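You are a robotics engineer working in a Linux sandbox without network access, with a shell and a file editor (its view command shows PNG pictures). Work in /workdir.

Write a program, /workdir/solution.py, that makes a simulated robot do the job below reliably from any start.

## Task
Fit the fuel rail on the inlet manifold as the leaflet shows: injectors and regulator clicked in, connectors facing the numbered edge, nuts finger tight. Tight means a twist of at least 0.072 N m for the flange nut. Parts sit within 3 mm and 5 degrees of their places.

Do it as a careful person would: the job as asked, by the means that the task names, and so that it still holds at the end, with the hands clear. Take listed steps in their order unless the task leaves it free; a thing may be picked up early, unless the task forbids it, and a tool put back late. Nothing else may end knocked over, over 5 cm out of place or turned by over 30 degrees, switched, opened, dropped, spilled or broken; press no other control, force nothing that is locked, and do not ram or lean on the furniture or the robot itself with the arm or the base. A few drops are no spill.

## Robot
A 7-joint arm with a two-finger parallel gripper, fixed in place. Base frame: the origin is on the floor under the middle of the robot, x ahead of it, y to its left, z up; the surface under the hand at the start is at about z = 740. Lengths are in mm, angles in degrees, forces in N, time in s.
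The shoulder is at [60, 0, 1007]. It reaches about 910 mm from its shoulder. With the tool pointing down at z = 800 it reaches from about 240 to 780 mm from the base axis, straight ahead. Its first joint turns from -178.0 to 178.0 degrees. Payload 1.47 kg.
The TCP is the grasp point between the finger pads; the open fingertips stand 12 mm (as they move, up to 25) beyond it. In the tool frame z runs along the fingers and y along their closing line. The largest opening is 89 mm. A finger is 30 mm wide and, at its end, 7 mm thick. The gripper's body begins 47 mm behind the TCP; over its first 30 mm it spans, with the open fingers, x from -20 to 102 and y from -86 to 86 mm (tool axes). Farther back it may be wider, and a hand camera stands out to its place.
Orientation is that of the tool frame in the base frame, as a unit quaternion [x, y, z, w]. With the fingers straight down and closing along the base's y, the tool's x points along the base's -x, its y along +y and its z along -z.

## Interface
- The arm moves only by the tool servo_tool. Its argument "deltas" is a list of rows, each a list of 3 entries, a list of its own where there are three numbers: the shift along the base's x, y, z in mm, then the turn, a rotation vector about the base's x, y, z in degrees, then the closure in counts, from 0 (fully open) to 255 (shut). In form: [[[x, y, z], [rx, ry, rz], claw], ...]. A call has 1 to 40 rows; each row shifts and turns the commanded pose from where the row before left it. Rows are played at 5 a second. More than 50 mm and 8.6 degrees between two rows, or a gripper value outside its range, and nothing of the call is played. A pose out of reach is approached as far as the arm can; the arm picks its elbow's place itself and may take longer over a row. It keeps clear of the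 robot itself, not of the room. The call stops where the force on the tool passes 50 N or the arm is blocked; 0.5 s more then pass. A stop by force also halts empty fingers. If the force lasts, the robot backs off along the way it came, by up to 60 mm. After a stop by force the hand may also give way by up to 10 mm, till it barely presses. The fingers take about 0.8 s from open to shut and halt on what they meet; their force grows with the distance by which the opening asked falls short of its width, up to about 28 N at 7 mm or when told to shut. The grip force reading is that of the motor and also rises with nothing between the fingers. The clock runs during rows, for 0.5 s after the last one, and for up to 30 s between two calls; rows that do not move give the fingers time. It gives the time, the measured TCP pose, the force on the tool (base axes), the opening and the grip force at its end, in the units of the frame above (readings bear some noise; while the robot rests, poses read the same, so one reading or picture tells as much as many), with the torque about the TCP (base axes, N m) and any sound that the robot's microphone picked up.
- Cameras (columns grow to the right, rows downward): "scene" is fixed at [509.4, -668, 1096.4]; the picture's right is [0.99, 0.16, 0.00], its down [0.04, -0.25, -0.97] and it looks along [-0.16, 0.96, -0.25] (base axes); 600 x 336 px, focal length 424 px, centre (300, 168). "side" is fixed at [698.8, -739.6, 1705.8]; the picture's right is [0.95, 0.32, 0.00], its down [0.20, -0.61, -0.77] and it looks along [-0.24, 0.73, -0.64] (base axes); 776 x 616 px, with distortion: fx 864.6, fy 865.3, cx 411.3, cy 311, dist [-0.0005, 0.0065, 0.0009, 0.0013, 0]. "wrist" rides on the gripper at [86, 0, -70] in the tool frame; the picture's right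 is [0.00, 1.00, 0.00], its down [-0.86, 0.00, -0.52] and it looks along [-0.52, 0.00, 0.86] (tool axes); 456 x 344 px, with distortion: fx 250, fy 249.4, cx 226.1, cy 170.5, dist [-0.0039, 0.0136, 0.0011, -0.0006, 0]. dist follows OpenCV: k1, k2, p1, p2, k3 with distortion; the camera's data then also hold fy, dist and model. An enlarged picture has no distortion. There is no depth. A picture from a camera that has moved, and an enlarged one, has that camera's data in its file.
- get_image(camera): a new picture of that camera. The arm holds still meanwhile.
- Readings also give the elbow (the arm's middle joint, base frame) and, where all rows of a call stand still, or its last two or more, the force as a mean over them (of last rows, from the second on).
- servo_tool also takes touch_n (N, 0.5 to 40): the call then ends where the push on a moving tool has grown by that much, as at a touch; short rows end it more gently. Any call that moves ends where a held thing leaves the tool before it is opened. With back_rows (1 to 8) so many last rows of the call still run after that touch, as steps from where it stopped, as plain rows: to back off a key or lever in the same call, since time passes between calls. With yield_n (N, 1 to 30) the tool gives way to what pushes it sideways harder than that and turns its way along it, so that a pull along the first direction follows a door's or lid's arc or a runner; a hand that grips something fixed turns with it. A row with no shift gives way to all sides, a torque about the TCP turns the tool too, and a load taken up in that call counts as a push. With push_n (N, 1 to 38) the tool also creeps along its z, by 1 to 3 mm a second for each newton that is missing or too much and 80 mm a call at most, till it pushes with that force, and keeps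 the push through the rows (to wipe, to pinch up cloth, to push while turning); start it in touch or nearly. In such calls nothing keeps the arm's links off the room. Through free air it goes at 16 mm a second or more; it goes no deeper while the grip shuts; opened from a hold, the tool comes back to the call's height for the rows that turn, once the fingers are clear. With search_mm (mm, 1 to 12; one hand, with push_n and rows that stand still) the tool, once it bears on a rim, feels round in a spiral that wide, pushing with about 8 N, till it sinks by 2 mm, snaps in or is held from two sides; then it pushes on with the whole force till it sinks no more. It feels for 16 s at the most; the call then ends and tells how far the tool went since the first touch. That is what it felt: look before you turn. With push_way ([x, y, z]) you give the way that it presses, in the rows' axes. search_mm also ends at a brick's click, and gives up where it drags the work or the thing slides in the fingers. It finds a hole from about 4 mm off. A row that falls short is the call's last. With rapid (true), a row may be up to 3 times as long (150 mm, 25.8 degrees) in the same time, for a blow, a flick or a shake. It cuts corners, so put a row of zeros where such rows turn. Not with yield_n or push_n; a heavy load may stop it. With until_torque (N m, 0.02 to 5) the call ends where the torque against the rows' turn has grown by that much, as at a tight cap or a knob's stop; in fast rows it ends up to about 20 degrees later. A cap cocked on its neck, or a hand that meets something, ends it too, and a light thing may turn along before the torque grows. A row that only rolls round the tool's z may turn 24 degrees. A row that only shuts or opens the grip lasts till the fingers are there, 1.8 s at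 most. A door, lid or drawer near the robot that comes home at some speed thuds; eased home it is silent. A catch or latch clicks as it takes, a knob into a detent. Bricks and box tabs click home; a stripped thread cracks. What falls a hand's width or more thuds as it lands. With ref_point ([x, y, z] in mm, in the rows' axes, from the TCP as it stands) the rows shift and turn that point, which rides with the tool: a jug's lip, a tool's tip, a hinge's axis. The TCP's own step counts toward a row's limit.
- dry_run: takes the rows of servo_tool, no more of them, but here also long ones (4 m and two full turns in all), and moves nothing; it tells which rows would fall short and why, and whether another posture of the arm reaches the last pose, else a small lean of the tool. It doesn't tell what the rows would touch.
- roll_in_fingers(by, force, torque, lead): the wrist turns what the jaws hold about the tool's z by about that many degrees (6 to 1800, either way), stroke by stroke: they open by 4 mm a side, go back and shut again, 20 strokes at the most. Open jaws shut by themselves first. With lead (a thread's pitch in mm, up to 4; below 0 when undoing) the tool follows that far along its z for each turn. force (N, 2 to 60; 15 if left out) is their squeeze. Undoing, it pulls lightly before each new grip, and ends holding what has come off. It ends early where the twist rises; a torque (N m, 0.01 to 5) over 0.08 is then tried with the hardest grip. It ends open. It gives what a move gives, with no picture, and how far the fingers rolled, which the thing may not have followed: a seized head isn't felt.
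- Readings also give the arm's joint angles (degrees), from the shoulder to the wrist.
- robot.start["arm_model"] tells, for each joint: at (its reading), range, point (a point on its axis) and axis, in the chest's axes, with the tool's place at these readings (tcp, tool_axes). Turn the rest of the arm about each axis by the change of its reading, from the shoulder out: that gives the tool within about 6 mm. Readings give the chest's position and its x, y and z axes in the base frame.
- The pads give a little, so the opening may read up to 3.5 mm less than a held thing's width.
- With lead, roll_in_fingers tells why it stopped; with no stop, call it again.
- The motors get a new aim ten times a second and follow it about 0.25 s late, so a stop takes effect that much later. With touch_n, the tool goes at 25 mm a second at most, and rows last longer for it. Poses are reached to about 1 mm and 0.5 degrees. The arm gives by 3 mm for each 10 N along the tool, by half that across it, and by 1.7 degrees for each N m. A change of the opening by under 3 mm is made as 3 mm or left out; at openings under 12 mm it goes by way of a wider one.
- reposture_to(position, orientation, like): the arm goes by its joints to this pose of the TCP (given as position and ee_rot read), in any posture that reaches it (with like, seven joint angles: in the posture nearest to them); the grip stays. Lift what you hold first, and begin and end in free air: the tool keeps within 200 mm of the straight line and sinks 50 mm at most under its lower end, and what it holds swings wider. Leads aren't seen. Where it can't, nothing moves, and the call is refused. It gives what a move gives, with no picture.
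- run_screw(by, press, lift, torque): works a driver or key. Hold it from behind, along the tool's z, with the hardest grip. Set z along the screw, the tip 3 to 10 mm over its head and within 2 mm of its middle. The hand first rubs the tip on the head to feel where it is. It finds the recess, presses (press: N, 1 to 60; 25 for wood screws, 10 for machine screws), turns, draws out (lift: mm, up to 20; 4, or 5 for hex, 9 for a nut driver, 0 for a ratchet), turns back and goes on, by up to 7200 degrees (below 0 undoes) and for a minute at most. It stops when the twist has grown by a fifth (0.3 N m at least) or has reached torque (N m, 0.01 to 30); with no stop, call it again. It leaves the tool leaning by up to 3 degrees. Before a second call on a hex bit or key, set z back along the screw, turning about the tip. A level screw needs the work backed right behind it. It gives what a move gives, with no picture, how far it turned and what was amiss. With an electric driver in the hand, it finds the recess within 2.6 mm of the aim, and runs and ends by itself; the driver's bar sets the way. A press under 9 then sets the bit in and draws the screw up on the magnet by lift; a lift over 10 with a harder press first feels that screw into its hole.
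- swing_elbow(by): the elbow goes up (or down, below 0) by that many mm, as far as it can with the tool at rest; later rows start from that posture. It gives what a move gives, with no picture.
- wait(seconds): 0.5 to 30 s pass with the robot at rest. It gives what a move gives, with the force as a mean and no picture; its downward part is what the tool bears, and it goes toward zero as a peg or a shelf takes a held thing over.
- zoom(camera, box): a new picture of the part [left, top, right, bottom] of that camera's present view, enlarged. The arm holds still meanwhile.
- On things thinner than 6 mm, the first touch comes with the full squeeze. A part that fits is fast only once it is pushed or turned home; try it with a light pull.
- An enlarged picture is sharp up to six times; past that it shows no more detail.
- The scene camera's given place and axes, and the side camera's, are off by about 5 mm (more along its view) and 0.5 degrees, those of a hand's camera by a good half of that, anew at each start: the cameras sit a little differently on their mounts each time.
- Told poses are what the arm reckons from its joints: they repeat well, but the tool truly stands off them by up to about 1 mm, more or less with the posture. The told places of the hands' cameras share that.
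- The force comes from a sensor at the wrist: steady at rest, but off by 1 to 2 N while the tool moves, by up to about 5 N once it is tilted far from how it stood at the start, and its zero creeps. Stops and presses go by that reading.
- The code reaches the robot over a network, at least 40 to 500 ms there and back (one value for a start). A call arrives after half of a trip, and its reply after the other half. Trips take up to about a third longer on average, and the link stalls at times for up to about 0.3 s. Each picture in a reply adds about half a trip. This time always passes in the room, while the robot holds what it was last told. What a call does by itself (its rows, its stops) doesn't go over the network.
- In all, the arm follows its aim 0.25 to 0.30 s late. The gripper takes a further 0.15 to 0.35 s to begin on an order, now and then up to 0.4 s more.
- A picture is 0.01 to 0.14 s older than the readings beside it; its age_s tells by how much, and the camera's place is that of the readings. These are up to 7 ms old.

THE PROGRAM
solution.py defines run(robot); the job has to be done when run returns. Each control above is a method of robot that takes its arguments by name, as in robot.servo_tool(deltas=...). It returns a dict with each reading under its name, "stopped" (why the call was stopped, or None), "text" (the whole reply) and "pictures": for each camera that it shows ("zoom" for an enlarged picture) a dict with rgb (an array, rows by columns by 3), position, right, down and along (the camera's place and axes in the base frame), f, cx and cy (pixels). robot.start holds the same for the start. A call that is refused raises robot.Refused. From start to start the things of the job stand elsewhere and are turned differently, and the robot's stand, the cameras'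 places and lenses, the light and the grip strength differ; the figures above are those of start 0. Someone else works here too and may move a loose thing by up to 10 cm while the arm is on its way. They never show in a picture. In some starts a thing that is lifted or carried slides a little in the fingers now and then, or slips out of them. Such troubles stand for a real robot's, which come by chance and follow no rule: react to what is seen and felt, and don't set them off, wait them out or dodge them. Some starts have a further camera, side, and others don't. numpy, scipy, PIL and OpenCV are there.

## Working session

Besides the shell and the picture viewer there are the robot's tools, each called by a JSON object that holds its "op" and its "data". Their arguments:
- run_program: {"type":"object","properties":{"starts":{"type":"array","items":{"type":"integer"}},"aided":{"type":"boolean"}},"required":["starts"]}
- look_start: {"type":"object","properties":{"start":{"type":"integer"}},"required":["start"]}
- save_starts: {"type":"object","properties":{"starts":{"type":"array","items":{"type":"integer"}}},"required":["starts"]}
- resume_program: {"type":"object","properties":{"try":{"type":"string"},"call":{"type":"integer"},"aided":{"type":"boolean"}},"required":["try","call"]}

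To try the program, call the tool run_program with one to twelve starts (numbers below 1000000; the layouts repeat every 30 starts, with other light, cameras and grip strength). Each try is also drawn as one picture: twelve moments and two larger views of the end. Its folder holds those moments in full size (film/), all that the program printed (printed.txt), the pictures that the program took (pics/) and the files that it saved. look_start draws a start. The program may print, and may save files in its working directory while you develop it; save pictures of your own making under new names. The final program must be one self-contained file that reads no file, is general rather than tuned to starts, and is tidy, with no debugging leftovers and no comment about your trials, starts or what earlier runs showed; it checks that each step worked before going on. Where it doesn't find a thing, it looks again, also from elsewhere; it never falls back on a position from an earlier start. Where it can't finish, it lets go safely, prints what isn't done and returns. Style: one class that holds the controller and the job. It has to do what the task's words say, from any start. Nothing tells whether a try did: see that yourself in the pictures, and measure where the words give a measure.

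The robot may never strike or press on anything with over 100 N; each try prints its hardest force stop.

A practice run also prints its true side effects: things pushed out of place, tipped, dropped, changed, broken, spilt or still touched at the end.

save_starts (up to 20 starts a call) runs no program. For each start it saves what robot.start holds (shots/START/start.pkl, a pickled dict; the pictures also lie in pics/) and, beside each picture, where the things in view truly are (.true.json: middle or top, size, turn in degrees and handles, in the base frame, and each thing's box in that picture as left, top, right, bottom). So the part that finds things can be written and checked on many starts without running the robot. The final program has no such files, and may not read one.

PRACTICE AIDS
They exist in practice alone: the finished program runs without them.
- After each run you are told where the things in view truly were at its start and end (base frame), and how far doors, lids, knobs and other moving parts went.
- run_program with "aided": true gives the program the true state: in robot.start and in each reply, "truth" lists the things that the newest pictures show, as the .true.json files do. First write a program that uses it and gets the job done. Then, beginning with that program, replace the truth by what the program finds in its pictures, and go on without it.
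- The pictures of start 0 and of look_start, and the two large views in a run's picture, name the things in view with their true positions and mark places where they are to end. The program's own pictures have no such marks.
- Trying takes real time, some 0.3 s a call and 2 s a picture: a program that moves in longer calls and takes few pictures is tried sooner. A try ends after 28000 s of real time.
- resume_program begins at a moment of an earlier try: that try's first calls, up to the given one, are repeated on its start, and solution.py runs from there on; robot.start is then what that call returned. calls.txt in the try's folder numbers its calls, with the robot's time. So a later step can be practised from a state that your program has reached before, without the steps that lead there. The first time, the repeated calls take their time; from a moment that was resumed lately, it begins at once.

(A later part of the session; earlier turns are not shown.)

```bash
cd /workdir && sed -n 1,480p job.py
```

```text
"""Fits the fuel rail on the inlet manifold: injectors, spacers, rail, nuts, regulator.

Lengths are in mm and angles in degrees. A pose is a 4 x 4 matrix in the base frame.
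Everything is found and measured with the wrist camera.
"""
import re
from itertools import product
from types import SimpleNamespace as Record

import cv2
import numpy as np
from numpy.linalg import inv, norm
from scipy.optimize import least_squares
from scipy.sparse.csgraph import dijkstra
from scipy.spatial.transform import Rotation


# ---------------------------------------------------------------- geometry

def shift(x=0.0, y=0.0, z=0.0):
    x, y, z = np.broadcast_arrays(x, y, z)
    pose = np.tile(np.eye(4), x.shape + (1, 1))
    pose[..., :3, 3] = np.stack([x, y, z], -1)
    return pose


def turn(x=0.0, y=0.0, z=0.0):
    """The rotation with this rotation vector."""
    vector = np.stack(np.broadcast_arrays(x, y, z), -1)
    pose = np.tile(np.eye(4), vector.shape[:-1] + (1, 1))
    matrices = Rotation.from_rotvec(vector.reshape(-1, 3), degrees=True).as_matrix()
    pose[..., :3, :3] = matrices.reshape(vector.shape + (3,))
    return pose


def frame(x, y, z, origin=(0, 0, 0)):
    pose = np.eye(4)
    pose[:3] = np.column_stack([x, y, z, origin])
    return pose


def apply(pose, points):
    points = np.asarray(points, float)
    if points.ndim == 1:
        return pose[..., :3, :3] @ points + pose[..., :3, 3]
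    return points @ np.swapaxes(pose[..., :3, :3], -1, -2) + pose[..., None, :3, 3]


def spin(start, goal):
    """The rotation vector that leads from one pose's orientation to another's."""
    relative = goal[..., :3, :3] @ np.swapaxes(start[..., :3, :3], -1, -2)
    return Rotation.from_matrix(relative).as_rotvec(degrees=True)


def unit(vector):
    return vector / (norm(vector, axis=-1, keepdims=True) + 1e-12)


def heading(vector):
    return np.degrees(np.arctan2(vector[..., 1], vector[..., 0]))


def wrap(angle):
    return (angle + 180) % 360 - 180


def ramp(value, low, high):
    return np.clip((value - low) / (high - low), 0, 1)


def downward(yaw, lean=0.0):
    """The tool pointing down with its camera toward yaw, its tip leaning the same way."""
    return turn(z=yaw) @ turn(y=-np.asarray(lean, float)) @ turn(x=180)


# ---------------------------------------------------------------- shapes

def box(colour, x, y, z, pose=np.eye(4)):
    limits = np.array([x, y, z], float)
    return Record(colour=colour, round=False, half=np.ptp(limits, axis=1) / 2,
                  pose=pose @ shift(*limits.mean(1)), corners=apply(pose, list(product(x, y, z))))


def rod(colour, z, radius, pose=np.eye(4), top=None, sides=32):
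    """A cylinder along z, or a cone if its top has another radius."""
    radii = (radius, radius if top is None else top)
    angles = np.linspace(0, 2 * np.pi, sides, endpoint=False)
    corners = [(r * np.cos(a), r * np.sin(a), h) for r, h in zip(radii, z) for a in angles]
    return Record(colour=colour, round=True, half=np.array([max(radii), (z[1] - z[0]) / 2]),
                  pose=pose @ shift(z=np.mean(z)), corners=apply(pose, corners))


def distance(solid, pose, points):
    """How far the points lie outside a solid of a thing that has this pose."""
    local = apply(inv(pose @ solid.pose), points)
    if solid.round:
        local = np.stack([np.hypot(local[:, 0], local[:, 1]), local[:, 2]], -1)
    excess = abs(local) - solid.half
    return norm(np.maximum(excess, 0), axis=1) + np.minimum(excess.max(1), 0)


TABLE = 740.0
UP = np.array([0.0, 0.0, 1.0])

# The manifold's frame lies on the table under the middle of the row of bosses: x runs from
# boss 1 to boss 4 and -y points at the numbered edge. A fitted part has the same axes.
BOSSES = [np.array([x, 0, 45]) for x in (-144.75, -48.25, 48.25, 144.75)]
STUDS = [np.array([x, 32.2, 133.5]) for x in (-96.5, 96.5)]
POST_TOP, PILOT, PITCH = 94.0, 7.2, 1.25
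TABS = [np.array([x, 32.2, 32]) for x in (-96.5, 96.5)]
SOCKET = np.array([169.3, 0, 44])

SHAPES = {
    'injector': [
        rod('grey', (0, 3), 4.9, top=6.25), rod('grey', (3, 12.6), 6.25), rod('grey', (12.6, 27.3), 10.5),
        rod('green', (27.3, 44.4), 10.5), rod('green', (44.4, 50.1), 10.5, top=5.8),
        rod('green', (50.1, 61.4), 5.8), rod('black', (61.4, 63.5), 7), rod('green', (63.5, 67), 5.7),
        box('green', (-7.45, 7.45), (-5.75, 5.75), (8, 26.1), shift(z=32.1) @ turn(x=62.4))],
    'regulator': [
        rod('spigot', (0, 10.5), 6.1), rod('gold', (10.5, 16), 12, top=19), rod('gold', (16, 26), 19),
        rod('gold', (26, 30.5), 21), rod('gold', (30.5, 44.5), 18.7),
        rod('gold', (44.5, 48.5), 18.7, top=12), rod('gold', (48.5, 61.5), 2.5)],
    'spacer': [rod('grey', (0, 20), 9.5)],
    'nut': [rod('grey', (0, 2), 8.2), rod('grey', (2, 10), 6.9)],
    'rail': [
        box('red', (-189, 185), (-11, 11), (12, 32)),
        rod('red', (32, 44), 11, shift(SOCKET[0])),
        rod('inlet', (189, 216), 5, shift(z=22) @ turn(y=-90)),
        *[rod('red', (0, 12), 10.5, shift(x)) for x, _, _ in BOSSES],
        *[box('red', (x - 11, x + 11), (11, y), (26, 32)) for x, y, _ in TABS],
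        *[rod('red', (26, 32), 11, shift(x, y)) for x, y, _ in TABS]],
    'injector block': [box('wood', (-62, 62), (-58, 58), (0, 22))],
    'regulator block': [box('wood', (-40, 40), (-40, 40), (0, 22))],
    'leaflet': [
        box('paper', (-210, 210), (0, 3), (0, 306), turn(x=-30)),
        box('foot', (-210, 210), (3, 193), (0, 2))],
    'manifold': [
        box('blue', (-222, 222), (-33, 101), (0, 6)), box('cast', (-193, 193), (-19, 72), (6, 20)),
        box('cast', (-183, 183), (118, 127), (30, 101)),
        *[rod('cast', (20, z), 13.3, shift(x)) for x, _, z in BOSSES],
        *[rod('cast', (20, 72), 19, shift(x, 40)) for x, _, _ in BOSSES],
        *[rod('cast', (32, 118), 20, shift(x, 0, 65) @ turn(x=-90)) for x, _, _ in BOSSES],
        *[rod('cast', (20, POST_TOP), 8, shift(x, y)) for x, y, _ in STUDS],
        *[rod('cast', (POST_TOP, z), 4, shift(x, y)) for x, y, z in STUDS]]}
CORNERS = {kind: np.vstack([s.corners for s in solids]) for kind, solids in SHAPES.items()}
MIDDLE = {kind: (points.min(0) + points.max(0)) / 2 for kind, points in CORNERS.items()}
MIDDLE['injector'][1] = MIDDLE['rail'][1] = 0
RADIUS = {kind: norm(points - MIDDLE[kind], axis=1).max() for kind, points in CORNERS.items()}

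# How each kind is searched for: how many there are, its colours, the height at which these
# lie, the turns to try and the ways in which it can rest.
UPRIGHT = [np.eye(4)]
LOOKS = {
    'manifold': Record(count=1, tries=3, colours=['blue'], height=6, yaws=range(0, 360, 3), rests=UPRIGHT),
    'injector block': Record(count=1, tries=4, colours=['wood'], height=22, yaws=range(0, 180, 6), rests=UPRIGHT),
    'regulator block': Record(count=1, tries=4, colours=['wood'], height=22, yaws=range(0, 90, 6), rests=UPRIGHT),
    'rail': Record(count=1, tries=3, colours=['red'], height=28, yaws=range(0, 360, 3), rests=UPRIGHT),
    'regulator': Record(count=1, tries=3, colours=['gold'], height=21, yaws=range(0, 360, 12),
                        rests=[turn(y=tilt) for tilt in (90, 51, 133)]),
    'injector': Record(count=4, tries=8, colours=['green', 'grey'], height=11, yaws=range(0, 360, 10),
                       rests=[turn(y=90) @ turn(z=-roll) for roll in (0, 55, 90, 125, 180)] + [turn(x=62)])}

# Nuts and spacers are told apart by the height and the radius of their bore's mouth.
TINY = {'spacer': (20, 5.5), 'nut': (10, 4.4)}

# Where the fingers can pinch each kind: a point and the closing directions in its own frame,
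# its width there, and what it costs to choose that pinch.
AROUND = turn(z=np.arange(0, 360, 15))[:, :3, 0]
NEAR_X, NEAR_Y = (turn(z=np.add.outer((0, 180), (0, -5, 5, -10, 10)).ravel())[:, :3, axis] for axis in (0, 1))
Y, Z = np.eye(3)[1:]
PINCHES = {
    'injector': [((0, -8.2, 39), NEAR_Y, 37.4, 0), ((0, 0, 31), NEAR_X, 21, 0),
                 ((0, 0, 20), AROUND, 21, 6), ((0, 0, 33.5), [Z, -Z], 67, 8), ((0, 0, 54), AROUND, 12, 14)],
    'regulator': [((0, 0, 28.3), AROUND, 42, 0), ((0, 0, 30.75), [Z, -Z], 61.5, 14)],
    'spacer': [((0, 0, 13), AROUND, 19, 0)],
    'nut': [((0, 0, 7), AROUND, 13.8, 0)],
    'rail': [((x, 0, 22), [Y, -Y], 22, abs(x) / 6) for x in (0, -20, 20, -45, 45)]}

# The parts that plug in: the holes of their blocks, the radius of a hole and how deep they go.
HOLES = {'injector': [(4 + x, y, 22) for x in (-30, 30) for y in (-29, 29)], 'regulator': [(0, 0, 22)]}
BORES = {'injector': 7.5, 'regulator': 6.7}
DEPTHS = {'injector': 12.6, 'regulator': 10.5}


def thing(kind, pose, fixed=False):
    return Record(kind=kind, pose=pose, fixed=fixed, score=1.0, doubt=0.0, moves=0)


def middle(item):
    return apply(item.pose, MIDDLE[item.kind])


def resting(kind, attitude):
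    """The pose of a thing that rests on z = 0 in this attitude, its middle over the origin."""
    pose = attitude @ shift(*-MIDDLE[kind])
    return shift(z=-apply(pose, CORNERS[kind])[:, 2].min()) @ pose


# ---------------------------------------------------------------- the hand

FULL_GAP = 88.8
SWIVEL = 99  # the first joint's limit, which keeps the arm off the pole on its stand
STILL = [(np.zeros(3), np.zeros(3))]
CAMERA = frame([0, 1, 0], [-0.8562, 0, -0.5166], [-0.5166, 0, 0.8562], [86, 0, -70])


def fingertip(gap):
    """How far the fingertips stand beyond the TCP."""
    return np.sqrt(55 ** 2 - (gap / 2 - 8.9) ** 2) - 30.04


def hand_balls(gap):
    """Balls (x, y, z, radius) in the tool's frame that cover the hand."""
    tip, inner = fingertip(gap), gap / 2
    finger = [(x, inner + 3.5, tip - 3.5 - back, 4) for x in np.linspace(-11.5, 11.5, 5)
              for back in np.linspace(0, 33, 7)]
    finger += [(x, inner + 9, tip - 12.5 - back, 5) for x in (-3.5, 3.5) for back in range(0, 29, 7)]
    finger += [(x, inner + 11.5, tip - 46, 8) for x in (-8, 0, 8)]
    knuckle = (inner + 20, tip - 58)
    elbow = (np.interp(gap, (19, 47, 89), (52, 64, 78)), -np.interp(gap, (19, 47, 89), (50, 58, 74)))
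    finger += [(0, y, z, 12) for y, z in np.linspace(knuckle, elbow, 4)]
    finger += [(0, y, z, 15) for y, z in np.linspace(elbow, (45, -100), 4)[1:]]
    body = [(x, y, -59, 14) for x in (-12, 12) for y in np.linspace(-38, 38, 5)]
    body += [(0, y, -92, 33) for y in (-22, 22)] + [(0, y, -135, 46) for y in (-10, 10)]
    body += [(0, 0, -180, 50), (0, 0, -225, 52)] + [(-45, y, z, 15) for y in (-7, 7) for z in (-91, -103, -116)]
    body += [(91, 0, -83, 24), (70, 0, -95, 15), (50, 0, -106, 15)]
    return np.vstack([finger, np.array(finger) * [1, -1, 1, 1], body])


def part_balls(kind):
    """Balls (x, y, z, radius) in a part's frame that cover it."""
    balls = []
    for solid in SHAPES[kind]:
        half = solid.half[[0, 0, 1]] if solid.round else solid.half
        longest = half.argmax()
        radius = np.sort(half)[1]
        for along in np.linspace(-1, 1, int(half[longest] / radius) * 2 - 1) * (half[longest] - radius):
            balls.append([*apply(solid.pose, np.eye(3)[longest] * along), radius + 2])
    return np.array(balls)


# ---------------------------------------------------------------- pictures

def project(view, points):
    local = (np.asarray(points, float) - view.pose[:3, 3]) @ view.pose[:3, :3]
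    return local[..., :2] / np.maximum(local[..., 2:], 5) * view.f + view.centre


def sample(image, view, points):
    """The image's values where a list or a grid of points appears in the view."""
    pixels = project(view, points).astype(np.float32)
    values = cv2.remap(image, np.atleast_2d(pixels[..., 0]), np.atleast_2d(pixels[..., 1]), cv2.INTER_LINEAR)
    return values.reshape(pixels.shape[:-1])


def paint(image, pixels, value):
    hull = cv2.convexHull(np.round(np.clip(pixels, -3e4, 3e4) * 8).astype(np.int32))
    cv2.fillConvexPoly(image, hull, value, shift=3)


def table_colour(pictures):
    pixels = np.vstack([cv2.blur(rgb.astype(np.float32), (5, 5)).reshape(-1, 3) for rgb in pictures])
    red, green, blue = pixels.T
    dull_green = (green > 1.1 * red) & (green < 1.5 * red) & (green > 1.1 * blue) & (green > 35)
    return np.median(pixels[dull_green], axis=0) if dull_green.any() else np.median(pixels, axis=0)


def classify(rgb, table):
    """For each colour, a map from 0 to 1. The table's colour sets the white balance."""
    balanced = cv2.GaussianBlur(rgb.astype(np.float32), (0, 0), 0.7) * np.float32([64, 80, 70] / table)
    logs = np.log(balanced + 3)
    a, b = logs[..., 0] - logs[..., 1], logs[..., 2] - logs[..., 1]
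    grey = ramp(np.hypot(a, b), 0.19, 0.09)
    return {'green': np.maximum(ramp(a, -0.35, -0.65), ramp(a, -0.25, -0.35) * ramp(balanced[..., 1] - balanced[..., 0], 28, 44)),
            'red': ramp(a, 0.3, 0.55),
            'gold': ramp(b, -0.4, -0.62) * ramp(a, -0.2, -0.05),
            'wood': ramp(a - b, 0.1, 0.26) * ramp(a, -0.02, 0.08) * ramp(a, 0.45, 0.35) * ramp(b, -0.5, -0.4),
            'blue': ramp(b - a, 0.08, 0.24) * ramp(b, 0, 0.06),
            'table': ramp(np.hypot(a + 0.2, b + 0.12), 0.16, 0.1) * ramp(balanced[..., 1], 25, 35),
            'grey': grey, 'paper': ramp(a, -0.14, -0.06) * ramp(balanced.mean(2), 62, 82),
            'light': balanced.mean(2),
            'green tint': -a, 'grey tint': a, 'red tint': a, 'gold tint': a - 2 * b}


def mosaic(views, masks, colours, grid):
    """Colour maps over a level grid of points, from the views that look down most steeply."""
    total = np.full(grid.shape[:2], 1e-9, np.float32)
    maps = {colour: np.zeros_like(total) for colour in colours}
    for view, mask in zip(views, masks):
        weight = sample(mask, view, grid) * unit(view.pose[:3, 3] - grid)[..., 2].astype(np.float32) ** 20
        total += weight
        for colour in colours:
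            maps[colour] += weight * sample(view.maps[colour], view, grid)
    return {colour: maps[colour] / total for colour in colours}


def level_grid(centre, half, step):
    offsets = np.arange(-round(half / step), round(half / step) + 1) * step
    x, y = np.meshgrid(offsets, offsets)
    return centre + np.stack([x, y, 0 * x], -1)


def stencil(kind, pose, step):
    """For each colour of a thing seen from above: weights, positive on it and negative around it."""
    rim = max(2, round(np.clip(RADIUS[kind] / 8, 4, 12) / step))
    half = int(RADIUS[kind] / step) + rim
    labels = np.zeros((2 * half + 1,) * 2, np.uint8)
    colours = LOOKS[kind].colours
    for solid in sorted(SHAPES[kind], key=lambda s: (pose @ s.pose)[2, 3]):
        label = colours.index(solid.colour) + 1 if solid.colour in colours else 0
        paint(labels, apply(pose, solid.corners)[:, :2] / step + half, label)
    weights = {}
    for label, colour in enumerate(colours, 1):
        inside = np.float32(labels == label)
        around = cv2.dilate(inside, cv2.getStructuringElement(cv2.MORPH_ELLIPSE, (2 * rim + 1,) * 2)) - inside
        weights[colour] = (inside / inside.sum() - around / around.sum()) / (1 if label == 1 else 4)
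    return weights


def outline(view, item, colours):
    """Points on the visible outline of a thing's colours, with their outward normals."""
    eye = view.pose[:3, 3]
    labels = np.zeros_like(view.seen)
    edges = {colour: [] for colour in colours}
    for solid in sorted(SHAPES[item.kind], key=lambda s: -norm((item.pose @ s.pose)[:3, 3] - eye)):
        corners = apply(item.pose, solid.corners)
        pixels = project(view, corners)
        paint(labels, pixels, colours.index(solid.colour) + 1 if solid.colour in colours else 0)
        if solid.colour in colours:
            starts = corners[cv2.convexHull(np.float32(pixels), returnPoints=False)[:, 0]]
            sides = np.roll(starts, -1, 0) - starts
            normals = unit(np.cross(sides, starts - eye))
            normals *= np.sign(((starts - corners.mean(0)) * normals).sum(1))[:, None]
            marks = np.concatenate([[0], np.cumsum(norm(sides, axis=1))])
            along = np.arange(0, marks[-1], np.clip(RADIUS[item.kind] / 40, 0.7, 3))
            index = np.searchsorted(marks, along, 'right') - 1
            points = starts[index] + unit(sides[index]) * (along - marks[index])[:, None]
            edges[solid.colour].append(np.hstack([points, normals[index]]))
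    for label, colour in enumerate(colours, 1):
        points, normals = np.hsplit(np.vstack(edges[colour]), 2)
        margin = normals * max(0.8, 1.5 * norm(middle(item) - eye) / view.f)
        own = np.float32(labels == label)
        keep = (sample(own, view, points - margin) > 0.5) & (sample(own, view, points + margin) < 0.5)
        keep &= np.minimum(sample(view.open, view, points + margin), sample(view.open, view, points - margin)) > 0.9
        if keep.any():
            yield colour, points[keep], normals[keep]


def colour_edges(profiles):
    """Where along each profile a colour map ends, and how clearly."""
    sums = np.cumsum(profiles - 0.5, axis=1) - 0.002 * abs(np.arange(41) - 20)
    peak = sums.max(1)
    return sums.argmax(1) + 0.5, ramp(peak, 0, 4) * ramp(peak - sums[:, -1], 0, 4)


def tint_edges(profiles):
    """Where along each profile a tint falls most steeply, and how clearly."""
    fall = -np.gradient(cv2.GaussianBlur(profiles, (9, 3), 1.5), axis=1) * np.hanning(61)[10:-10]
    crest = np.maximum(fall - 0.6 * fall.max(1, keepdims=True), 0) + 1e-9
    return crest @ np.arange(41) / crest.sum(1), ramp(fall.max(1), 0.004, 0.02)


def fit(item, views, slack, reach=6.0, axes=np.eye(4), colours=None, sharp=False):
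    """Moves a thing's pose until its outline lies on the colour edges, and scores the result.

    slack: how far it may be off along and about the three axes. sharp: for close views.
    """
    colours = colours or LOOKS[item.kind].colours
    basis = np.kron(np.eye(2), axes[:3, :3])
    stiffness = np.diag(1 / np.square(slack))
    moved = np.zeros(6)
    item.score = 0.0
    for span in np.geomspace(reach, max(1.5, reach / 5), 9):
        centre = middle(item)
        rows, errors, weights, scores = [], [], [], []
        for view in views:
            pixel = norm(centre - view.pose[:3, 3]) / view.f
            steps = np.linspace(-1, 1, 41) * max(span, 2.5 * pixel)
            for colour, points, normals in outline(view, item, colours):
                profiles = sample(view.maps[colour + ' tint' * sharp], view, points[:, None] + normals[:, None] * steps[:, None])
                edges, quality = tint_edges(profiles) if sharp else colour_edges(profiles)
                share = 1.0 if colour == colours[0] else 0.3
                rows.append(np.hstack([normals, np.radians(np.cross(points - centre, normals))]) @ basis)
                errors.append(np.interp(edges, np.arange(41), steps))
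                inliers = quality / (1 + (errors[-1] / (0.4 * steps[-1])) ** 2)
                weights.append(share * inliers / (0.5 + pixel) ** 2)
                if share == 1:
                    scores.append(inliers if sharp else profiles[:, :18].mean(1) - profiles[:, 23:].mean(1))
        if not scores:
            break
        rows, errors, weights = np.vstack(rows), np.concatenate(errors), np.concatenate(weights)
        step = np.linalg.solve(rows.T * weights @ rows + stiffness, rows.T @ (weights * errors) - stiffness @ moved)
        moved += step
        step = basis @ step
        item.pose = shift(*(centre + step[:3])) @ turn(*step[3:]) @ shift(*-centre) @ item.pose
        item.score = float(np.concatenate(scores).mean())
    return item


def settle(item, views):
    """Fits a lying part closely, and lets it rest on the table where it nearly does."""
    fit(item, views, (5, 5, 3, 10, 10, 20), 2.5, sharp=True)
    axis, centre = item.pose[:3, 2], middle(item)
    if abs(axis[2]) < 0.08:
        level = turn(*np.degrees(axis[2]) * np.cross(UP, axis))
        item.pose = shift(*centre) @ level @ shift(*-centre) @ item.pose
        fit(item, views, (5, 5, 3, 10, 0.01, 20), 2.0, turn(z=heading(axis)), sharp=True)
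    hover = apply(item.pose, CORNERS[item.kind])[:, 2].min() - TABLE
    if abs(hover) < 4:
        item.pose = shift(z=-hover) @ item.pose


def evidence(item, views):
    """How many more pixels of a thing's main colour than of others lie where its pose puts that colour."""
    total = 0.0
    colour = LOOKS[item.kind].colours[0]
    for view in views:
        mask = np.zeros_like(view.open)
        for solid in sorted(SHAPES[item.kind], key=lambda s: -norm((item.pose @ s.pose - view.pose)[:3, 3])):
            paint(mask, project(view, apply(item.pose, solid.corners)), float(solid.colour == colour))
        total += (mask * view.open * (view.maps[colour] - 0.35)).sum()
    return total


def spots(maps, step):
    """Maps of how much each point looks like a nut or a spacer on the table, and how bright it is."""
    def around(image, radius):
        offsets = np.int32(np.round(radius / step * turn(z=np.arange(16) * 22.5)[:, :2, 0]))
        return np.array([np.roll(image, offset, (0, 1)) for offset in offsets])

    light, tint = (cv2.GaussianBlur(image, (0, 0), 1 / step) for image in (np.log(maps['light'] + 5), maps['grey tint']))
    brighter = around(light, 6) - around(light, 14)
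    contrast = np.minimum(abs(brighter), 0.4) + 3 * np.clip(around(tint, 6) - around(tint, 14), 0, 0.25)
    grey, bare = around(maps['grey'], 6).mean(0), around(maps['table'], 15).mean(0)
    return np.sort(contrast, axis=0)[4] * ramp(grey, 0.2, 0.7) * ramp(bare, 0.15, 0.55), brighter.mean(0)


def ring(view, centre, radius, reach, sign=1):
    """The centre of a level circle near a point, or None. sign: 1 if it is darker inside, else -1."""
    step = 0.15
    grid = level_grid(centre, radius + reach + 1.5, step)
    light = view.maps['light']
    image = cv2.GaussianBlur(np.log(sample(light, view, grid) + 10), (0, 0), 1.2)
    slopes = np.gradient(image)[::-1]
    strength = np.hypot(*slopes)
    offsets = level_grid(np.zeros(3), radius + 1, step)
    band = np.exp(-0.5 * ((norm(offsets, axis=2) - radius) / 0.3) ** 2)
    kernels = np.float32(unit(offsets) * band[..., None] / band.sum())
    votes = sign * sum(cv2.matchTemplate(np.float32(slopes[i] / (strength + np.percentile(strength, 90) + 1e-6)),
                                         kernels[..., i].copy(), cv2.TM_CCORR) for i in (0, 1))
    row, column = np.array(np.unravel_index(votes.argmax(), votes.shape)) + len(offsets) // 2
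    centre = grid[row, column]
    spokes = turn(z=np.arange(0, 360, 4))[:, :3, 0]
    design = np.column_stack([spokes[:, :2], np.ones(len(spokes))])
    steps = np.linspace(-0.9, 0.9, 45)
    for _ in range(2):
        profile = sample(light, view, centre + spokes[:, None] * (radius + steps)[:, None])
        rise = np.maximum(sign * np.gradient(profile, axis=1), 0)
        rise = np.maximum(rise - rise.max(1, keepdims=True) / 2, 0) + 1e-9
        edges = rise @ steps / rise.sum(1)
        weights = np.ones(len(edges))
        for _ in range(8):
            answer = np.linalg.lstsq(design * weights[:, None], edges * weights, rcond=None)[0]
            errors = edges - design @ answer
            weights = 1 / np.sqrt(1 + (errors / 0.08) ** 2)
        centre, radius = centre + [answer[0], answer[1], 0], radius + answer[2]
    whole = sample(view.seen, view, centre + spokes * radius).mean() > 0.7
    return centre if whole and votes.max() > 0.2 and np.median(abs(errors)) < 0.15 else None


class FuelRailJob:
    """The controller and the job. A step that goes wrong raises RuntimeError and is tried again."""

    def __init__(self, robot):
        self.robot = robot
        self.arm = {key: np.array(value, float) for key, value in robot.start['arm_model'].items()}
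        self.chest = np.array(robot.start['chest position'])
        self.shoulder = self.chest + self.arm['point'][0]
        self.lens = robot.start['pictures']['wrist']
        self.mount = np.eye(4)
```

```bash
cd /workdir && sed -n 480,930p job.py
```

```text
        self.mount = np.eye(4)
        self.table = self.bench = self.manifold = self.held = None
        self.things, self.mirages, self.misses = [], [], []
        self.claw = self.tries = 0
        self.clicked = False
        self.note(robot.start)

    # ------------------------------------------------------------ the arm and its room

    def note(self, reply):
        self.reply = reply
        self.tool = shift(*reply['position'])
        self.tool[:3, :3] = Rotation.from_quat(reply['ee_rot']).as_matrix()
        self.gap = reply['finger_gap']
        for sound in re.findall('snap|click|pop', str(reply.get('heard'))):
            self.clicked = sound != 'pop'
        if self.held and self.held.firm and (abs(self.gap - self.held.width) > 2.5 or 'left the tool' in str(reply['stopped'])):
            self.held.firm = False
            raise RuntimeError(f'the {self.held.kind} slipped')
        return reply['stopped']

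    def bearing(self, point):
        return heading(point - self.shoulder)

    def polar(self, bearing, radius, height):
        """The shift to a point given around the arm's first joint."""
        angle = np.radians(bearing)
        return shift(self.shoulder[0] + radius * np.cos(angle), self.shoulder[1] + radius * np.sin(angle), height)

    def forward(self, joints):
        """Tool poses, joint points and joint axes for rows of joint angles."""
        link = np.tile(shift(*self.chest), (len(joints), 1, 1))
        points, axes = [], []
        for angles, point, axis in zip((joints - self.arm['at']).T, self.arm['point'], unit(self.arm['axis'])):
            points.append(apply(link, point))
            axes.append(link[:, :3, :3] @ axis)
            link = link @ shift(*point) @ turn(*np.outer(axis, angles)) @ shift(*-point)
        return link @ frame(*self.arm['tool_axes'], self.arm['tcp']), np.stack(points, 1), np.stack(axes, 1)

    def solve(self, poses):
        """Joint angles with the elbow up, and how strained they are (infinite out of reach)."""
        joints = np.tile([0.0, 20, 0, 105, 0, 60, 0], (len(poses), 1))
        joints[:, 0] = self.bearing(poses[:, :3, 3])
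        yaws = heading(np.stack([poses[:, 0, 0] - poses[:, 1, 1], poses[:, 1, 0] + poses[:, 0, 1]], -1))
        joints[:, 6] = wrap(joints[:, 0] - yaws)
        for step in range(24):
            tools, points, axes = self.forward(joints)
            error = np.hstack([(poses - tools)[:, :3, 3] / 300, np.radians(spin(tools, poses))])
            columns = np.concatenate([np.cross(axes, tools[:, None, :3, 3] - points) / 300, axes], 2)
            jacobian = np.swapaxes(columns, 1, 2)
            change = np.zeros_like(joints)
            change[:, 2] = -0.4 * np.radians(joints[:, 2]) * (step < 17)
            wanted = error[..., None] - jacobian @ change[..., None]
            change += (columns @ np.linalg.solve(jacobian @ columns + 1e-3 * np.eye(6), wanted))[..., 0]
            joints += np.degrees(change / np.maximum(1, abs(change).max(1, keepdims=True) / 0.35))
        joints[:, 6] = wrap(joints[:, 6])
        swivel, roll, twist = abs(joints[:, [0, 4, 6]].T)
        elbow, wrist = joints[:, 3], joints[:, 5]
        strain = 6 * (ramp(elbow, 135, 178) + ramp(elbow, 35, 15) + ramp(wrist, 45, 15) + ramp(roll, 60, 120))
        strain += 4 * ramp(twist, 130, 165) + 8 * ramp(twist, 160, 170) + twist / 90 + 6 * ramp(swivel, 85, SWIVEL)
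        fine = (norm(error, axis=1) < 0.004) & (15 < elbow) & (elbow < 178) & (15 < wrist) & (wrist < 150)
        return joints, np.where(fine & (swivel < SWIVEL) & (roll < 120) & (twist < 170), strain, np.inf)

    def room(self, points, radii, things):
        """How far each ball stays from the things, up to 30 mm."""
        flat, radii = points.reshape(-1, 3), np.broadcast_to(radii, points.shape[:-1]).ravel()
        room = np.full(len(flat), 30.0)
        for item in things:
            corners = apply(item.pose, CORNERS[item.kind])
            excess = np.maximum(corners.min(0) - flat, flat - corners.max(0)).max(1)
            near = np.flatnonzero(excess < radii + 30)
            for solid in SHAPES[item.kind] if len(near) else ():
                room[near] = np.minimum(room[near], distance(solid, item.pose, flat[near]) - radii[near])
        return room.reshape(points.shape[:-1])

    def others(self, item):
        return [other for other in self.things if other is not item]

    def clearance(self, poses, gap, things, laden=False):
        """The room left around the hand, and if laden around what it holds, at each pose."""
        balls = hand_balls(gap)
        if laden and self.held:
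            load = part_balls(self.held.kind)
            balls = np.vstack([balls, np.column_stack([apply(self.held.grip, load[:, :3]), load[:, 3]])])
        points = apply(poses, balls[:, :3])
        above = points[..., 2] - balls[:, 3] - TABLE + np.where(balls[:, 3] < 6, 8, 0)
        return np.minimum(self.room(points, balls[:, 3], things), above).min(1)

    def arm_clearance(self, joints):
        _, points, _ = self.forward(joints)
        centres = np.swapaxes(np.linspace(points[:, 3], points[:, 4], 6), 0, 1)
        return np.minimum(self.room(centres, 65, self.things), centres[..., 2] - 65 - TABLE).min(1)

    def rate(self, poses, gap, things, costs=0.0, most=40, lift=0):
        """What each pose costs for tight room and strain. The cheapest are judged, the rest cost infinity.

        lift: the hand must also be free to come down to it from this height.
        """
        costs, rated = costs + np.zeros(len(poses)), np.full(len(poses), np.inf)
        wanted = np.flatnonzero(np.isfinite(costs))
        room = self.clearance(poses[wanted], gap, things)
        costs[wanted] += np.where(room > 0.5, 12 * ramp(room, 6, 0.5) + 2 * ramp(room, 20, 6), np.inf)
        order = np.argsort(costs)[:np.isfinite(costs).sum()]
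        for first in range(0, len(order), 100):
            batch = order[first:first + 100]
            joints, strain = self.solve(poses[batch])
            rated[batch] = np.where(self.arm_clearance(joints) > 10, costs[batch] + strain, np.inf)
            batch = batch[np.isfinite(rated[batch])]
            if lift and len(batch):
                room = np.min([self.clearance(shift(z=lift * share) @ poses[batch], gap, things)
                               for share in (0.3, 0.6, 1)], axis=0)
                free = (room > 1) & np.isfinite(self.solve(shift(z=lift) @ poses[batch])[1])
                rated[batch] += np.where(free, 5 * ramp(room, 10, 1), np.inf)
            if np.isfinite(rated).sum() >= most:
                break
        return rated

    # ------------------------------------------------------------ moving

    def play(self, rows, **options):
        """Plays rows of (shift, turn) and tells why they stopped, if they did."""
        for first in range(0, len(rows), 40):
            deltas = [[np.float64(move).tolist(), np.float64(twist).tolist(), self.claw]
                      for move, twist in rows[first:first + 40]]
            stopped = self.note(self.robot.servo_tool(deltas=deltas, **options))
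            if stopped:
                return stopped
        return None

    def follow(self, path, step=40.0, **options):
        rows, here = [], self.tool
        for goal in path:
            move, twist = (goal - here)[:3, 3], spin(here, goal)
            count = int(max(norm(move) / step, norm(twist) / 8)) + 1
            rows += [(move / count, twist / count)] * count
            here = goal
        return self.play(rows + STILL, **options)

    def set_gap(self, gap):
        self.claw = int(np.clip(round(255 * (1 - gap / FULL_GAP)), 0, 255))
        self.play(STILL)

    def lower(self, depth, force, step=1.0):
        """Goes down until a touch of this force, and tells whether there was one."""
        count = int(np.ceil(abs(depth) / step))
        return self.play([(-UP * depth / count, 0 * UP)] * count + STILL, touch_n=force) is not None

    def rise(self, height):
        goal = shift(z=height) @ self.tool
        stopped = self.follow([goal], step=15)
        if stopped and 'blocked' in stopped:
            self.reposture(goal)
        elif stopped:
            raise RuntimeError(f'stopped while rising: {stopped}')

    def route(self, goal):
        """The shortest clear path to a pose, by way of raised and sidelong poses where they are needed."""
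        stops = [self.tool, goal]
        for end in stops[:2]:
            bearing = self.bearing(end[:3, 3])
            yaw = bearing - np.clip(self.solve(end[None])[0][0, 6], -120, 120)
            stops += [shift(z=rise) @ end for rise in (25, 50, 90, 140, 200, 270)]
            stops += [shift(*side) @ end for side in apply(turn(z=bearing + np.arange(90, 271, 45)), (100, 0, 10))]
            stops += [self.polar(bearing, 420, z) @ downward(yaw) for z in (920, 1000, 1090)]
        stops = np.array(stops)
        joints, strain = self.solve(stops)
        strain[:2] = 0
        lengths = norm(stops[:, None, :3, 3] - stops[:, :3, 3], axis=2) + 20 + strain + strain[:, None]
        if self.held:
            loads = apply(inv(self.manifold.pose), apply(stops @ self.held.grip, MIDDLE[self.held.kind]))
            x, y, _ = np.linspace(loads[:, None], loads[None], 20).T
            lengths *= 1 + 3 * ((abs(x) < 235) & (-45 < y) & (y < 140)).mean(2)
        end_room = self.clearance(stops[:2], self.gap, self.things, True) - 2
        legs = {}

        def leg(a, b):
            straight = norm(stops[a, :2, 3] - stops[b, :2, 3]) < 1 and norm(spin(stops[a], stops[b])) < 1
            count = int(max(abs(joints[a] - joints[b]).max() / 3, norm((stops[a] - stops[b])[:3, 3]) / 15)) + 2
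            angles = np.linspace(joints[a], joints[b], count)
            path = self.forward(angles)[0]
            path[:, 2, 3] = np.linspace(stops[a, 2, 3], stops[b, 2, 3], count)
            path[-1] = stops[b]
            needed = np.full(count, 22.0)
            for end, room in zip(stops, end_room):
                away = norm((path - end)[:, :2, 3], axis=1) + abs(spin(path, end)).max(1)
                needed = np.minimum(needed, room + away / 6)
            if (self.clearance(path, self.gap, self.things, True) < needed).any() or self.arm_clearance(angles).min() < 5:
                lengths[a, b] = np.inf
            return path[-1:] if straight else path[::-2][::-1]

        while True:
            before = dijkstra(lengths, indices=0, return_predecessors=True)[1]
            if before[1] < 0:
                raise RuntimeError('no clear way for the hand')
            steps = [(before[1], 1)]
            while steps[0][0]:
                steps.insert(0, (before[steps[0][0]], steps[0][0]))
            legs.update({step: leg(*step) for step in steps if step not in legs})
            if all(np.isfinite(lengths[step]) for step in steps):
                return [pose for step in steps for pose in legs[step]]

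    def travel(self, goal):
        stopped = self.follow(self.route(goal), step=48)
        if stopped:
            raise RuntimeError(f'stopped on the way: {stopped}')
        swivel, shoulder, drift = self.reply['joint angles'][:3]
        if abs(drift) > (20 if abs(swivel) < 88 else 6) and not self.held:
            if goal[2, 3] > 1000:
                self.reposture(goal)
            elif abs(shoulder) > 12:
                self.note(self.robot.swing_elbow(by=150))
        if norm((goal - self.tool)[:3, 3]) > 5 or norm(spin(self.tool, goal)) > 3:
            raise RuntimeError('the arm fell short')

    def reposture(self, goal):
        """Moves by the joints to a pose, into the plain posture with the elbow up."""
        self.note(self.robot.reposture_to(position=goal[:3, 3].tolist(),
                                          orientation=Rotation.from_matrix(goal[:3, :3]).as_quat().tolist(),
                                          like=self.solve(goal[None])[0][0].tolist()))

    def unwind(self):
        """Brings the hand high over the table."""
        bearing = np.clip(self.bearing(self.tool[:3, 3]), -80, 80)
        self.reposture(self.polar(bearing, 450, 1090) @ downward(bearing, 20))

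    # ------------------------------------------------------------ seeing

    def picture(self, point=None, half=None):
        """A view from the wrist camera, enlarged to half mm around a point if one is given."""
        size = np.array(self.lens['rgb'].shape[1::-1], float)
        centre, extent = size / 2, size / 2
        if point is not None:
            local = apply(inv(self.tool @ CAMERA), point)
            extent = extent * np.clip(self.lens['f'] * half / local[2] / extent[1], 1 / 6, 1)
            centre = local[:2] / local[2] * self.lens['f'] + [self.lens['cx'], self.lens['cy']]
            centre = np.clip(centre, extent, size - extent)
        shot = self.robot.zoom(camera='wrist', box=[*map(float, centre - extent), *map(float, centre + extent)])
        return self.develop(shot['pictures']['zoom'], self.tool, self.gap)

    def develop(self, picture, tool, gap):
        """A view: the picture's colour maps, its camera and where the hand doesn't cover it."""
        told = frame(picture['right'], picture['down'], picture['along'], picture['position'])
        view = Record(rgb=picture['rgb'], told=told, pose=told @ self.mount, f=picture['f'],
                      centre=np.array([picture['cx'], picture['cy']]),
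                      seen=np.ones(picture['rgb'].shape[:2], np.float32))
        balls = hand_balls(gap)
        centres = apply(tool, balls[:, :3])
        depths = apply(inv(view.pose), centres)[:, 2]
        for pixel, depth, radius in zip(project(view, centres), depths, balls[:, 3]):
            if depth > 40 and radius < 20:
                cv2.circle(view.seen, np.int32(pixel).tolist(), int((radius + 5) * view.f / depth), 0, -1)
        view.open = view.seen
        if self.table is not None:
            view.maps = classify(view.rgb, self.table)
        return view

    def all_of(self, kind, fixed=False):
        return [item for item in self.things if item.kind == kind and item.fixed == fixed]

    def uncovered(self, view, kind):
        """Where in the view a thing of this kind could show, and nothing known could be taken for it."""
        mask = view.seen.copy()
        for item in self.things:
            alike = ('block' in kind and 'block' in item.kind) or (kind in TINY) > (item.kind in TINY)
            for solid in SHAPES[item.kind] if item.fixed or item.kind != kind else ():
                corners = apply(item.pose, solid.corners)
                if alike or (item.fixed and (corners[:, 2].max() > TABLE + 30 or kind == 'leaflet')):
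                    paint(mask, project(view, corners), 0)
        return cv2.erode(mask, np.ones((3, 3), np.uint8))

    def find_leaflet(self, views):
        """The leaflet stands behind the manifold, with paper inside its border and none outside."""
        edge = [(x, 0, 0) for x in range(-200, 201, 25)] + [(x, 0, z) for x in (-210, 210) for z in range(10, 150, 20)]
        inward = np.array([(0, 0, 1) if z == 0 else (-np.sign(x), 0, 0) for x, _, z in edge])
        inner = apply(turn(x=-30), edge + 7 * inward)
        outer = np.where(inward[:, 2:] > 0, np.array(edge) - [0, 9, 0], apply(turn(x=-30), edge - 9 * inward))
        x, y, yaw = np.array(list(product(range(-300, 301, 12), range(120, 381, 8), range(-45, 46, 3)))).T
        poses = self.manifold.pose @ shift(x, y) @ turn(z=yaw)
        scores = np.zeros(len(poses))
        for view in views:
            view.open = self.uncovered(view, 'leaflet')
            signed = (view.maps['paper'] - 0.5) * view.open
            for batch in np.array_split(np.arange(len(poses)), 8):
                inside, outside = (sample(signed, view, apply(poses[batch], points)) for points in (inner, outer))
                scores[batch] += np.minimum(inside, -outside).sum(1) + (inside - outside).sum(1) / 2
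        leaflet = thing('leaflet', poses[scores.argmax()], fixed=True)
        return fit(leaflet, views, (20, 20, 0.05, 0.01, 0.01, 10), reach=12, colours=['paper'])

    def in_sight(self, item, views):
        corners = apply(item.pose, CORNERS[item.kind])
        return np.max([sample(view.seen, view, corners) for view in views], axis=0).mean() > 0.9

    def search(self, kind, views, centre, half):
        """The things of a kind that the views show within a square, the likeliest first."""
        look = LOOKS[kind]
        step = float(np.clip(min(RADIUS[kind] / 10, half / 80), 1, 2.5))
        margin = int(2 * RADIUS[kind] / step) + 14
        grid = level_grid(np.array([centre[0], centre[1], TABLE + look.height]), half, step)
        for view in views:
            view.open = self.uncovered(view, kind)
        maps = mosaic(views, [view.open for view in views], look.colours, grid)
        maps = {colour: np.pad(values, margin) for colour, values in maps.items()}
        main = maps[look.colours[0]]
        origin = grid[0, 0] - [margin * step, margin * step, look.height]
        poses = [turn(z=yaw) @ resting(kind, rest) for rest in look.rests for yaw in look.yaws]
        stencils = [stencil(kind, pose, step) for pose in poses]
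        size = len(stencils[0][look.colours[0]]) // 2
        blur = min(RADIUS[kind] / 4, 20) / step
        seeds = cv2.GaussianBlur(main, (0, 0), blur) - cv2.blur(main, (int(10 * blur) | 1,) * 2)
        if self.bench is not None:
            on_bench = np.zeros_like(main)
            paint(on_bench, (self.bench - origin[:2]) / step, 1)
            seeds *= on_bench
        found = []
        for _ in range(look.tries):
            row, column = np.unravel_index(seeds.argmax(), seeds.shape)
            if seeds.max() < 0.15:
                break
            top, left = max(row - margin, 0), max(column - margin, 0)
            window = np.s_[top:row + margin + 1, left:column + margin + 1]
            guesses = []
            for group in np.split(np.arange(len(poses)), len(look.rests)):
                matches = [cv2.minMaxLoc(sum(cv2.matchTemplate(maps[colour][window], weights, cv2.TM_CCORR)
                                             for colour, weights in stencils[i].items())) for i in group]
                best = np.argmax([match[1] for match in matches])
                _, score, _, (x, y) = matches[best]
                if score > 0.25:
                    item = thing(kind, shift(*origin + step * np.array([left + x + size, top + y + size, 0])) @ poses[group[best]])
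                    item.match = score
                    guesses.append(fit(item, views, self.slack(kind, half), reach=np.clip(RADIUS[kind] / 8, 4, 20)))
            if guesses:
                item = max(guesses, key=lambda guess: evidence(guess, views))
                found.append(item)
                for solid, image in product(SHAPES[kind], (main, seeds)):
                    paint(image, (apply(item.pose, solid.corners) - origin)[:, :2] / step, 0)
            cv2.circle(seeds, (int(column), int(row)), int(3 * blur), 0, -1)
            if guesses and item.match > 0.6 and look.count == 1:
                break
        return sorted(found, key=lambda item: -item.match)

    @staticmethod
    def slack(kind, half):
        if kind in ('injector', 'regulator'):
            return (10, 10, 3, 20, 20, 20) if half < 200 else (10, 10, 0.5, 3, 3, 20)
        return (20, 20, 0.05, 0.01, 0.01, 10)

    def outline_bench(self, views, centre):
        """The outline of the table, as the hull of the large patches of its colour."""
        grid = level_grid(np.array([centre[0], centre[1], TABLE]), 900, 4)
        bare = mosaic(views, [view.seen for view in views], ['table'], grid)['table']
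        patches = cv2.morphologyEx(np.uint8(bare > 0.5), cv2.MORPH_OPEN, np.ones((3, 3), np.uint8))
        _, labels, stats, _ = cv2.connectedComponentsWithStats(patches)
        large = np.uint8((stats[labels, cv2.CC_STAT_AREA] > 600) & (labels > 0))
        self.bench = cv2.convexHull(np.float32(grid[cv2.dilate(large, np.ones((13, 13), np.uint8)) > 0][:, :2]))[:, 0]

    def scan(self, views, centre):
        """Lists the loose things that the views show."""
        for kind in list(LOOKS)[1:]:
            found = self.search(kind, views, centre, 750)
            for item in found:
                item.doubt = 0 if self.believable(item, views) else 40
            found = [item for item in found if not item.doubt or all(norm(middle(item) - p) > 20 for p in self.mirages)]
            self.things += sorted(found, key=lambda item: item.doubt)[:LOOKS[kind].count - len(self.all_of(kind, True))]
        step = 1.5
        grid = level_grid(np.array([centre[0], centre[1], TABLE + 12]), 750, step)
        masks = [self.uncovered(view, 'nut') for view in views]
        scores, brightness = spots(mosaic(views, masks, ['grey', 'grey tint', 'light', 'table'], grid), step)
        on_bench = np.zeros_like(scores)
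        paint(on_bench, (self.bench - grid[0, 0, :2]) / step, 1)
        scores *= on_bench
        for point in self.mirages:
            scores[norm((grid - point)[..., :2], axis=2) < 8] = 0
        for spare in range(-sum(2 - len(self.all_of(kind, fixed=True)) for kind in TINY), 3):
            peak = np.unravel_index(scores.argmax(), scores.shape)
            if scores[peak] > (0.15 if spare < 0 else 0.3):
                item = thing('nut' if brightness[peak] > 0.25 else 'spacer', shift(*grid[peak][:2], TABLE))
                item.doubt = 1 + 60 * ramp(scores[peak], 0.6, 0.2)
                self.things.append(item)
            scores[norm(grid - grid[peak], axis=2) < 15] = 0

    def believable(self, item, views):
        return item.match > 0.35 and item.score > 0.3 and self.in_sight(item, views)

    def look(self, point, half, attitude=None, sides=(0,), skip=None):
        """Enlarged views of a point from nearly above, if possible with the tool turned to this attitude.

        sides: for each view, the angle by which the camera stands to the side.
        """
        bearing = self.bearing(point)
        attitudes = [downward(bearing + yaw, lean) for yaw in range(-135, 136, 45) for lean in (0, 15, 30)]
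        costs = [12 + norm(spin(self.tool, pose)) / 30 for pose in attitudes]
        if attitude is not None:
            attitudes.append(frame(*attitude[:3, :3].T))
            costs.append(0)
        choices = list(product(range(len(attitudes)), (10, 17, 25, 32), (135, 160, 200, 250, 320)))
        index, angle, span = (np.array(column) for column in zip(*choices))
        turned = np.array(attitudes)[index]
        spread = np.degrees(np.arctan(0.7 * half / span))
        costs = np.array(costs)[index] + span / 40 + 40 * ramp(31 - angle + spread, 32, 42)
        costs += 20 * ramp(angle + spread, 42, 52)
        stations = []
        for side in sides:
            rays = unit(np.stack([-np.tan(np.radians(angle)), 0 * angle + np.tan(np.radians(side)), 1 + 0 * angle], 1))
            rays = (turned[:, :3, :3] @ rays[..., None])[..., 0]
            stations.append(shift(*(point - rays * span[:, None]).T) @ turned @ shift(*-CAMERA[:3, 3]))
            sightline = point - rays[:, None] * np.arange(30, 135, 15)[:, None]
            costs += 20 * ramp(self.room(sightline, 0, self.others(skip)).min(1), half / 3, 0)
            costs += (np.degrees(np.arccos(-rays[:, 2])) / 10) ** 2 / len(sides)
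            costs += np.where(self.clearance(stations[-1], self.gap, self.things, True) > 12, 0, np.inf)
        for poses in stations:
            costs = self.rate(poses, self.gap, self.things, costs, most=10)
        if not np.isfinite(costs.min()):
            raise RuntimeError('no place to look from')
        views = []
        for pose in sorted((poses[costs.argmin()] for poses in stations), key=lambda p: norm(p - self.tool)):
            self.travel(pose)
            views.append(self.picture(point, half))
        return views

    def find_ring(self, point, radius, sign=1, reach=4):
        view, = self.look(point, radius + reach + 8)
        return ring(view, point, radius, reach, sign)

    def find_manifold(self):
        """Sweeps the camera round, first toward the front, until the blue plate is in sight."""
        start = self.bearing(self.tool[:3, 3])
        views = []
        for swing in (0, 35, 70, -35, 105, -70, 140):
            bearing = np.clip(start - np.copysign(1, start) * swing, 6 - SWIVEL, SWIVEL - 6)
            self.travel(self.polar(bearing, 460, 1085) @ downward(bearing, 28))
            views.append(self.picture())
            self.table = table_colour([view.rgb for view in views])
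            for view in views:
                view.maps = classify(view.rgb, self.table)
            for item in self.search('manifold', views, self.shoulder, 850):
                facing = item.pose[:3, 1] @ unit(item.pose[:3, 3] - self.shoulder)
                if item.match > 0.45 and facing > 0.4:
                    item.fixed = True
                    self.manifold, self.things = item, [item]
                    return
        raise RuntimeError('the manifold is not in sight')

    def calibrate(self):
        """Finds how the camera sits on the hand, and the manifold's place, from its bosses and studs."""
        views = []
        for x, yaws in ((-70, (0, 100, 200)), (70, (160, 60, -20))):
            for yaw in yaws:
                self.travel(self.manifold.pose @ shift(x, -15, 215) @ downward(yaw))
                views.append(self.picture())
        first = self.manifold.pose
```

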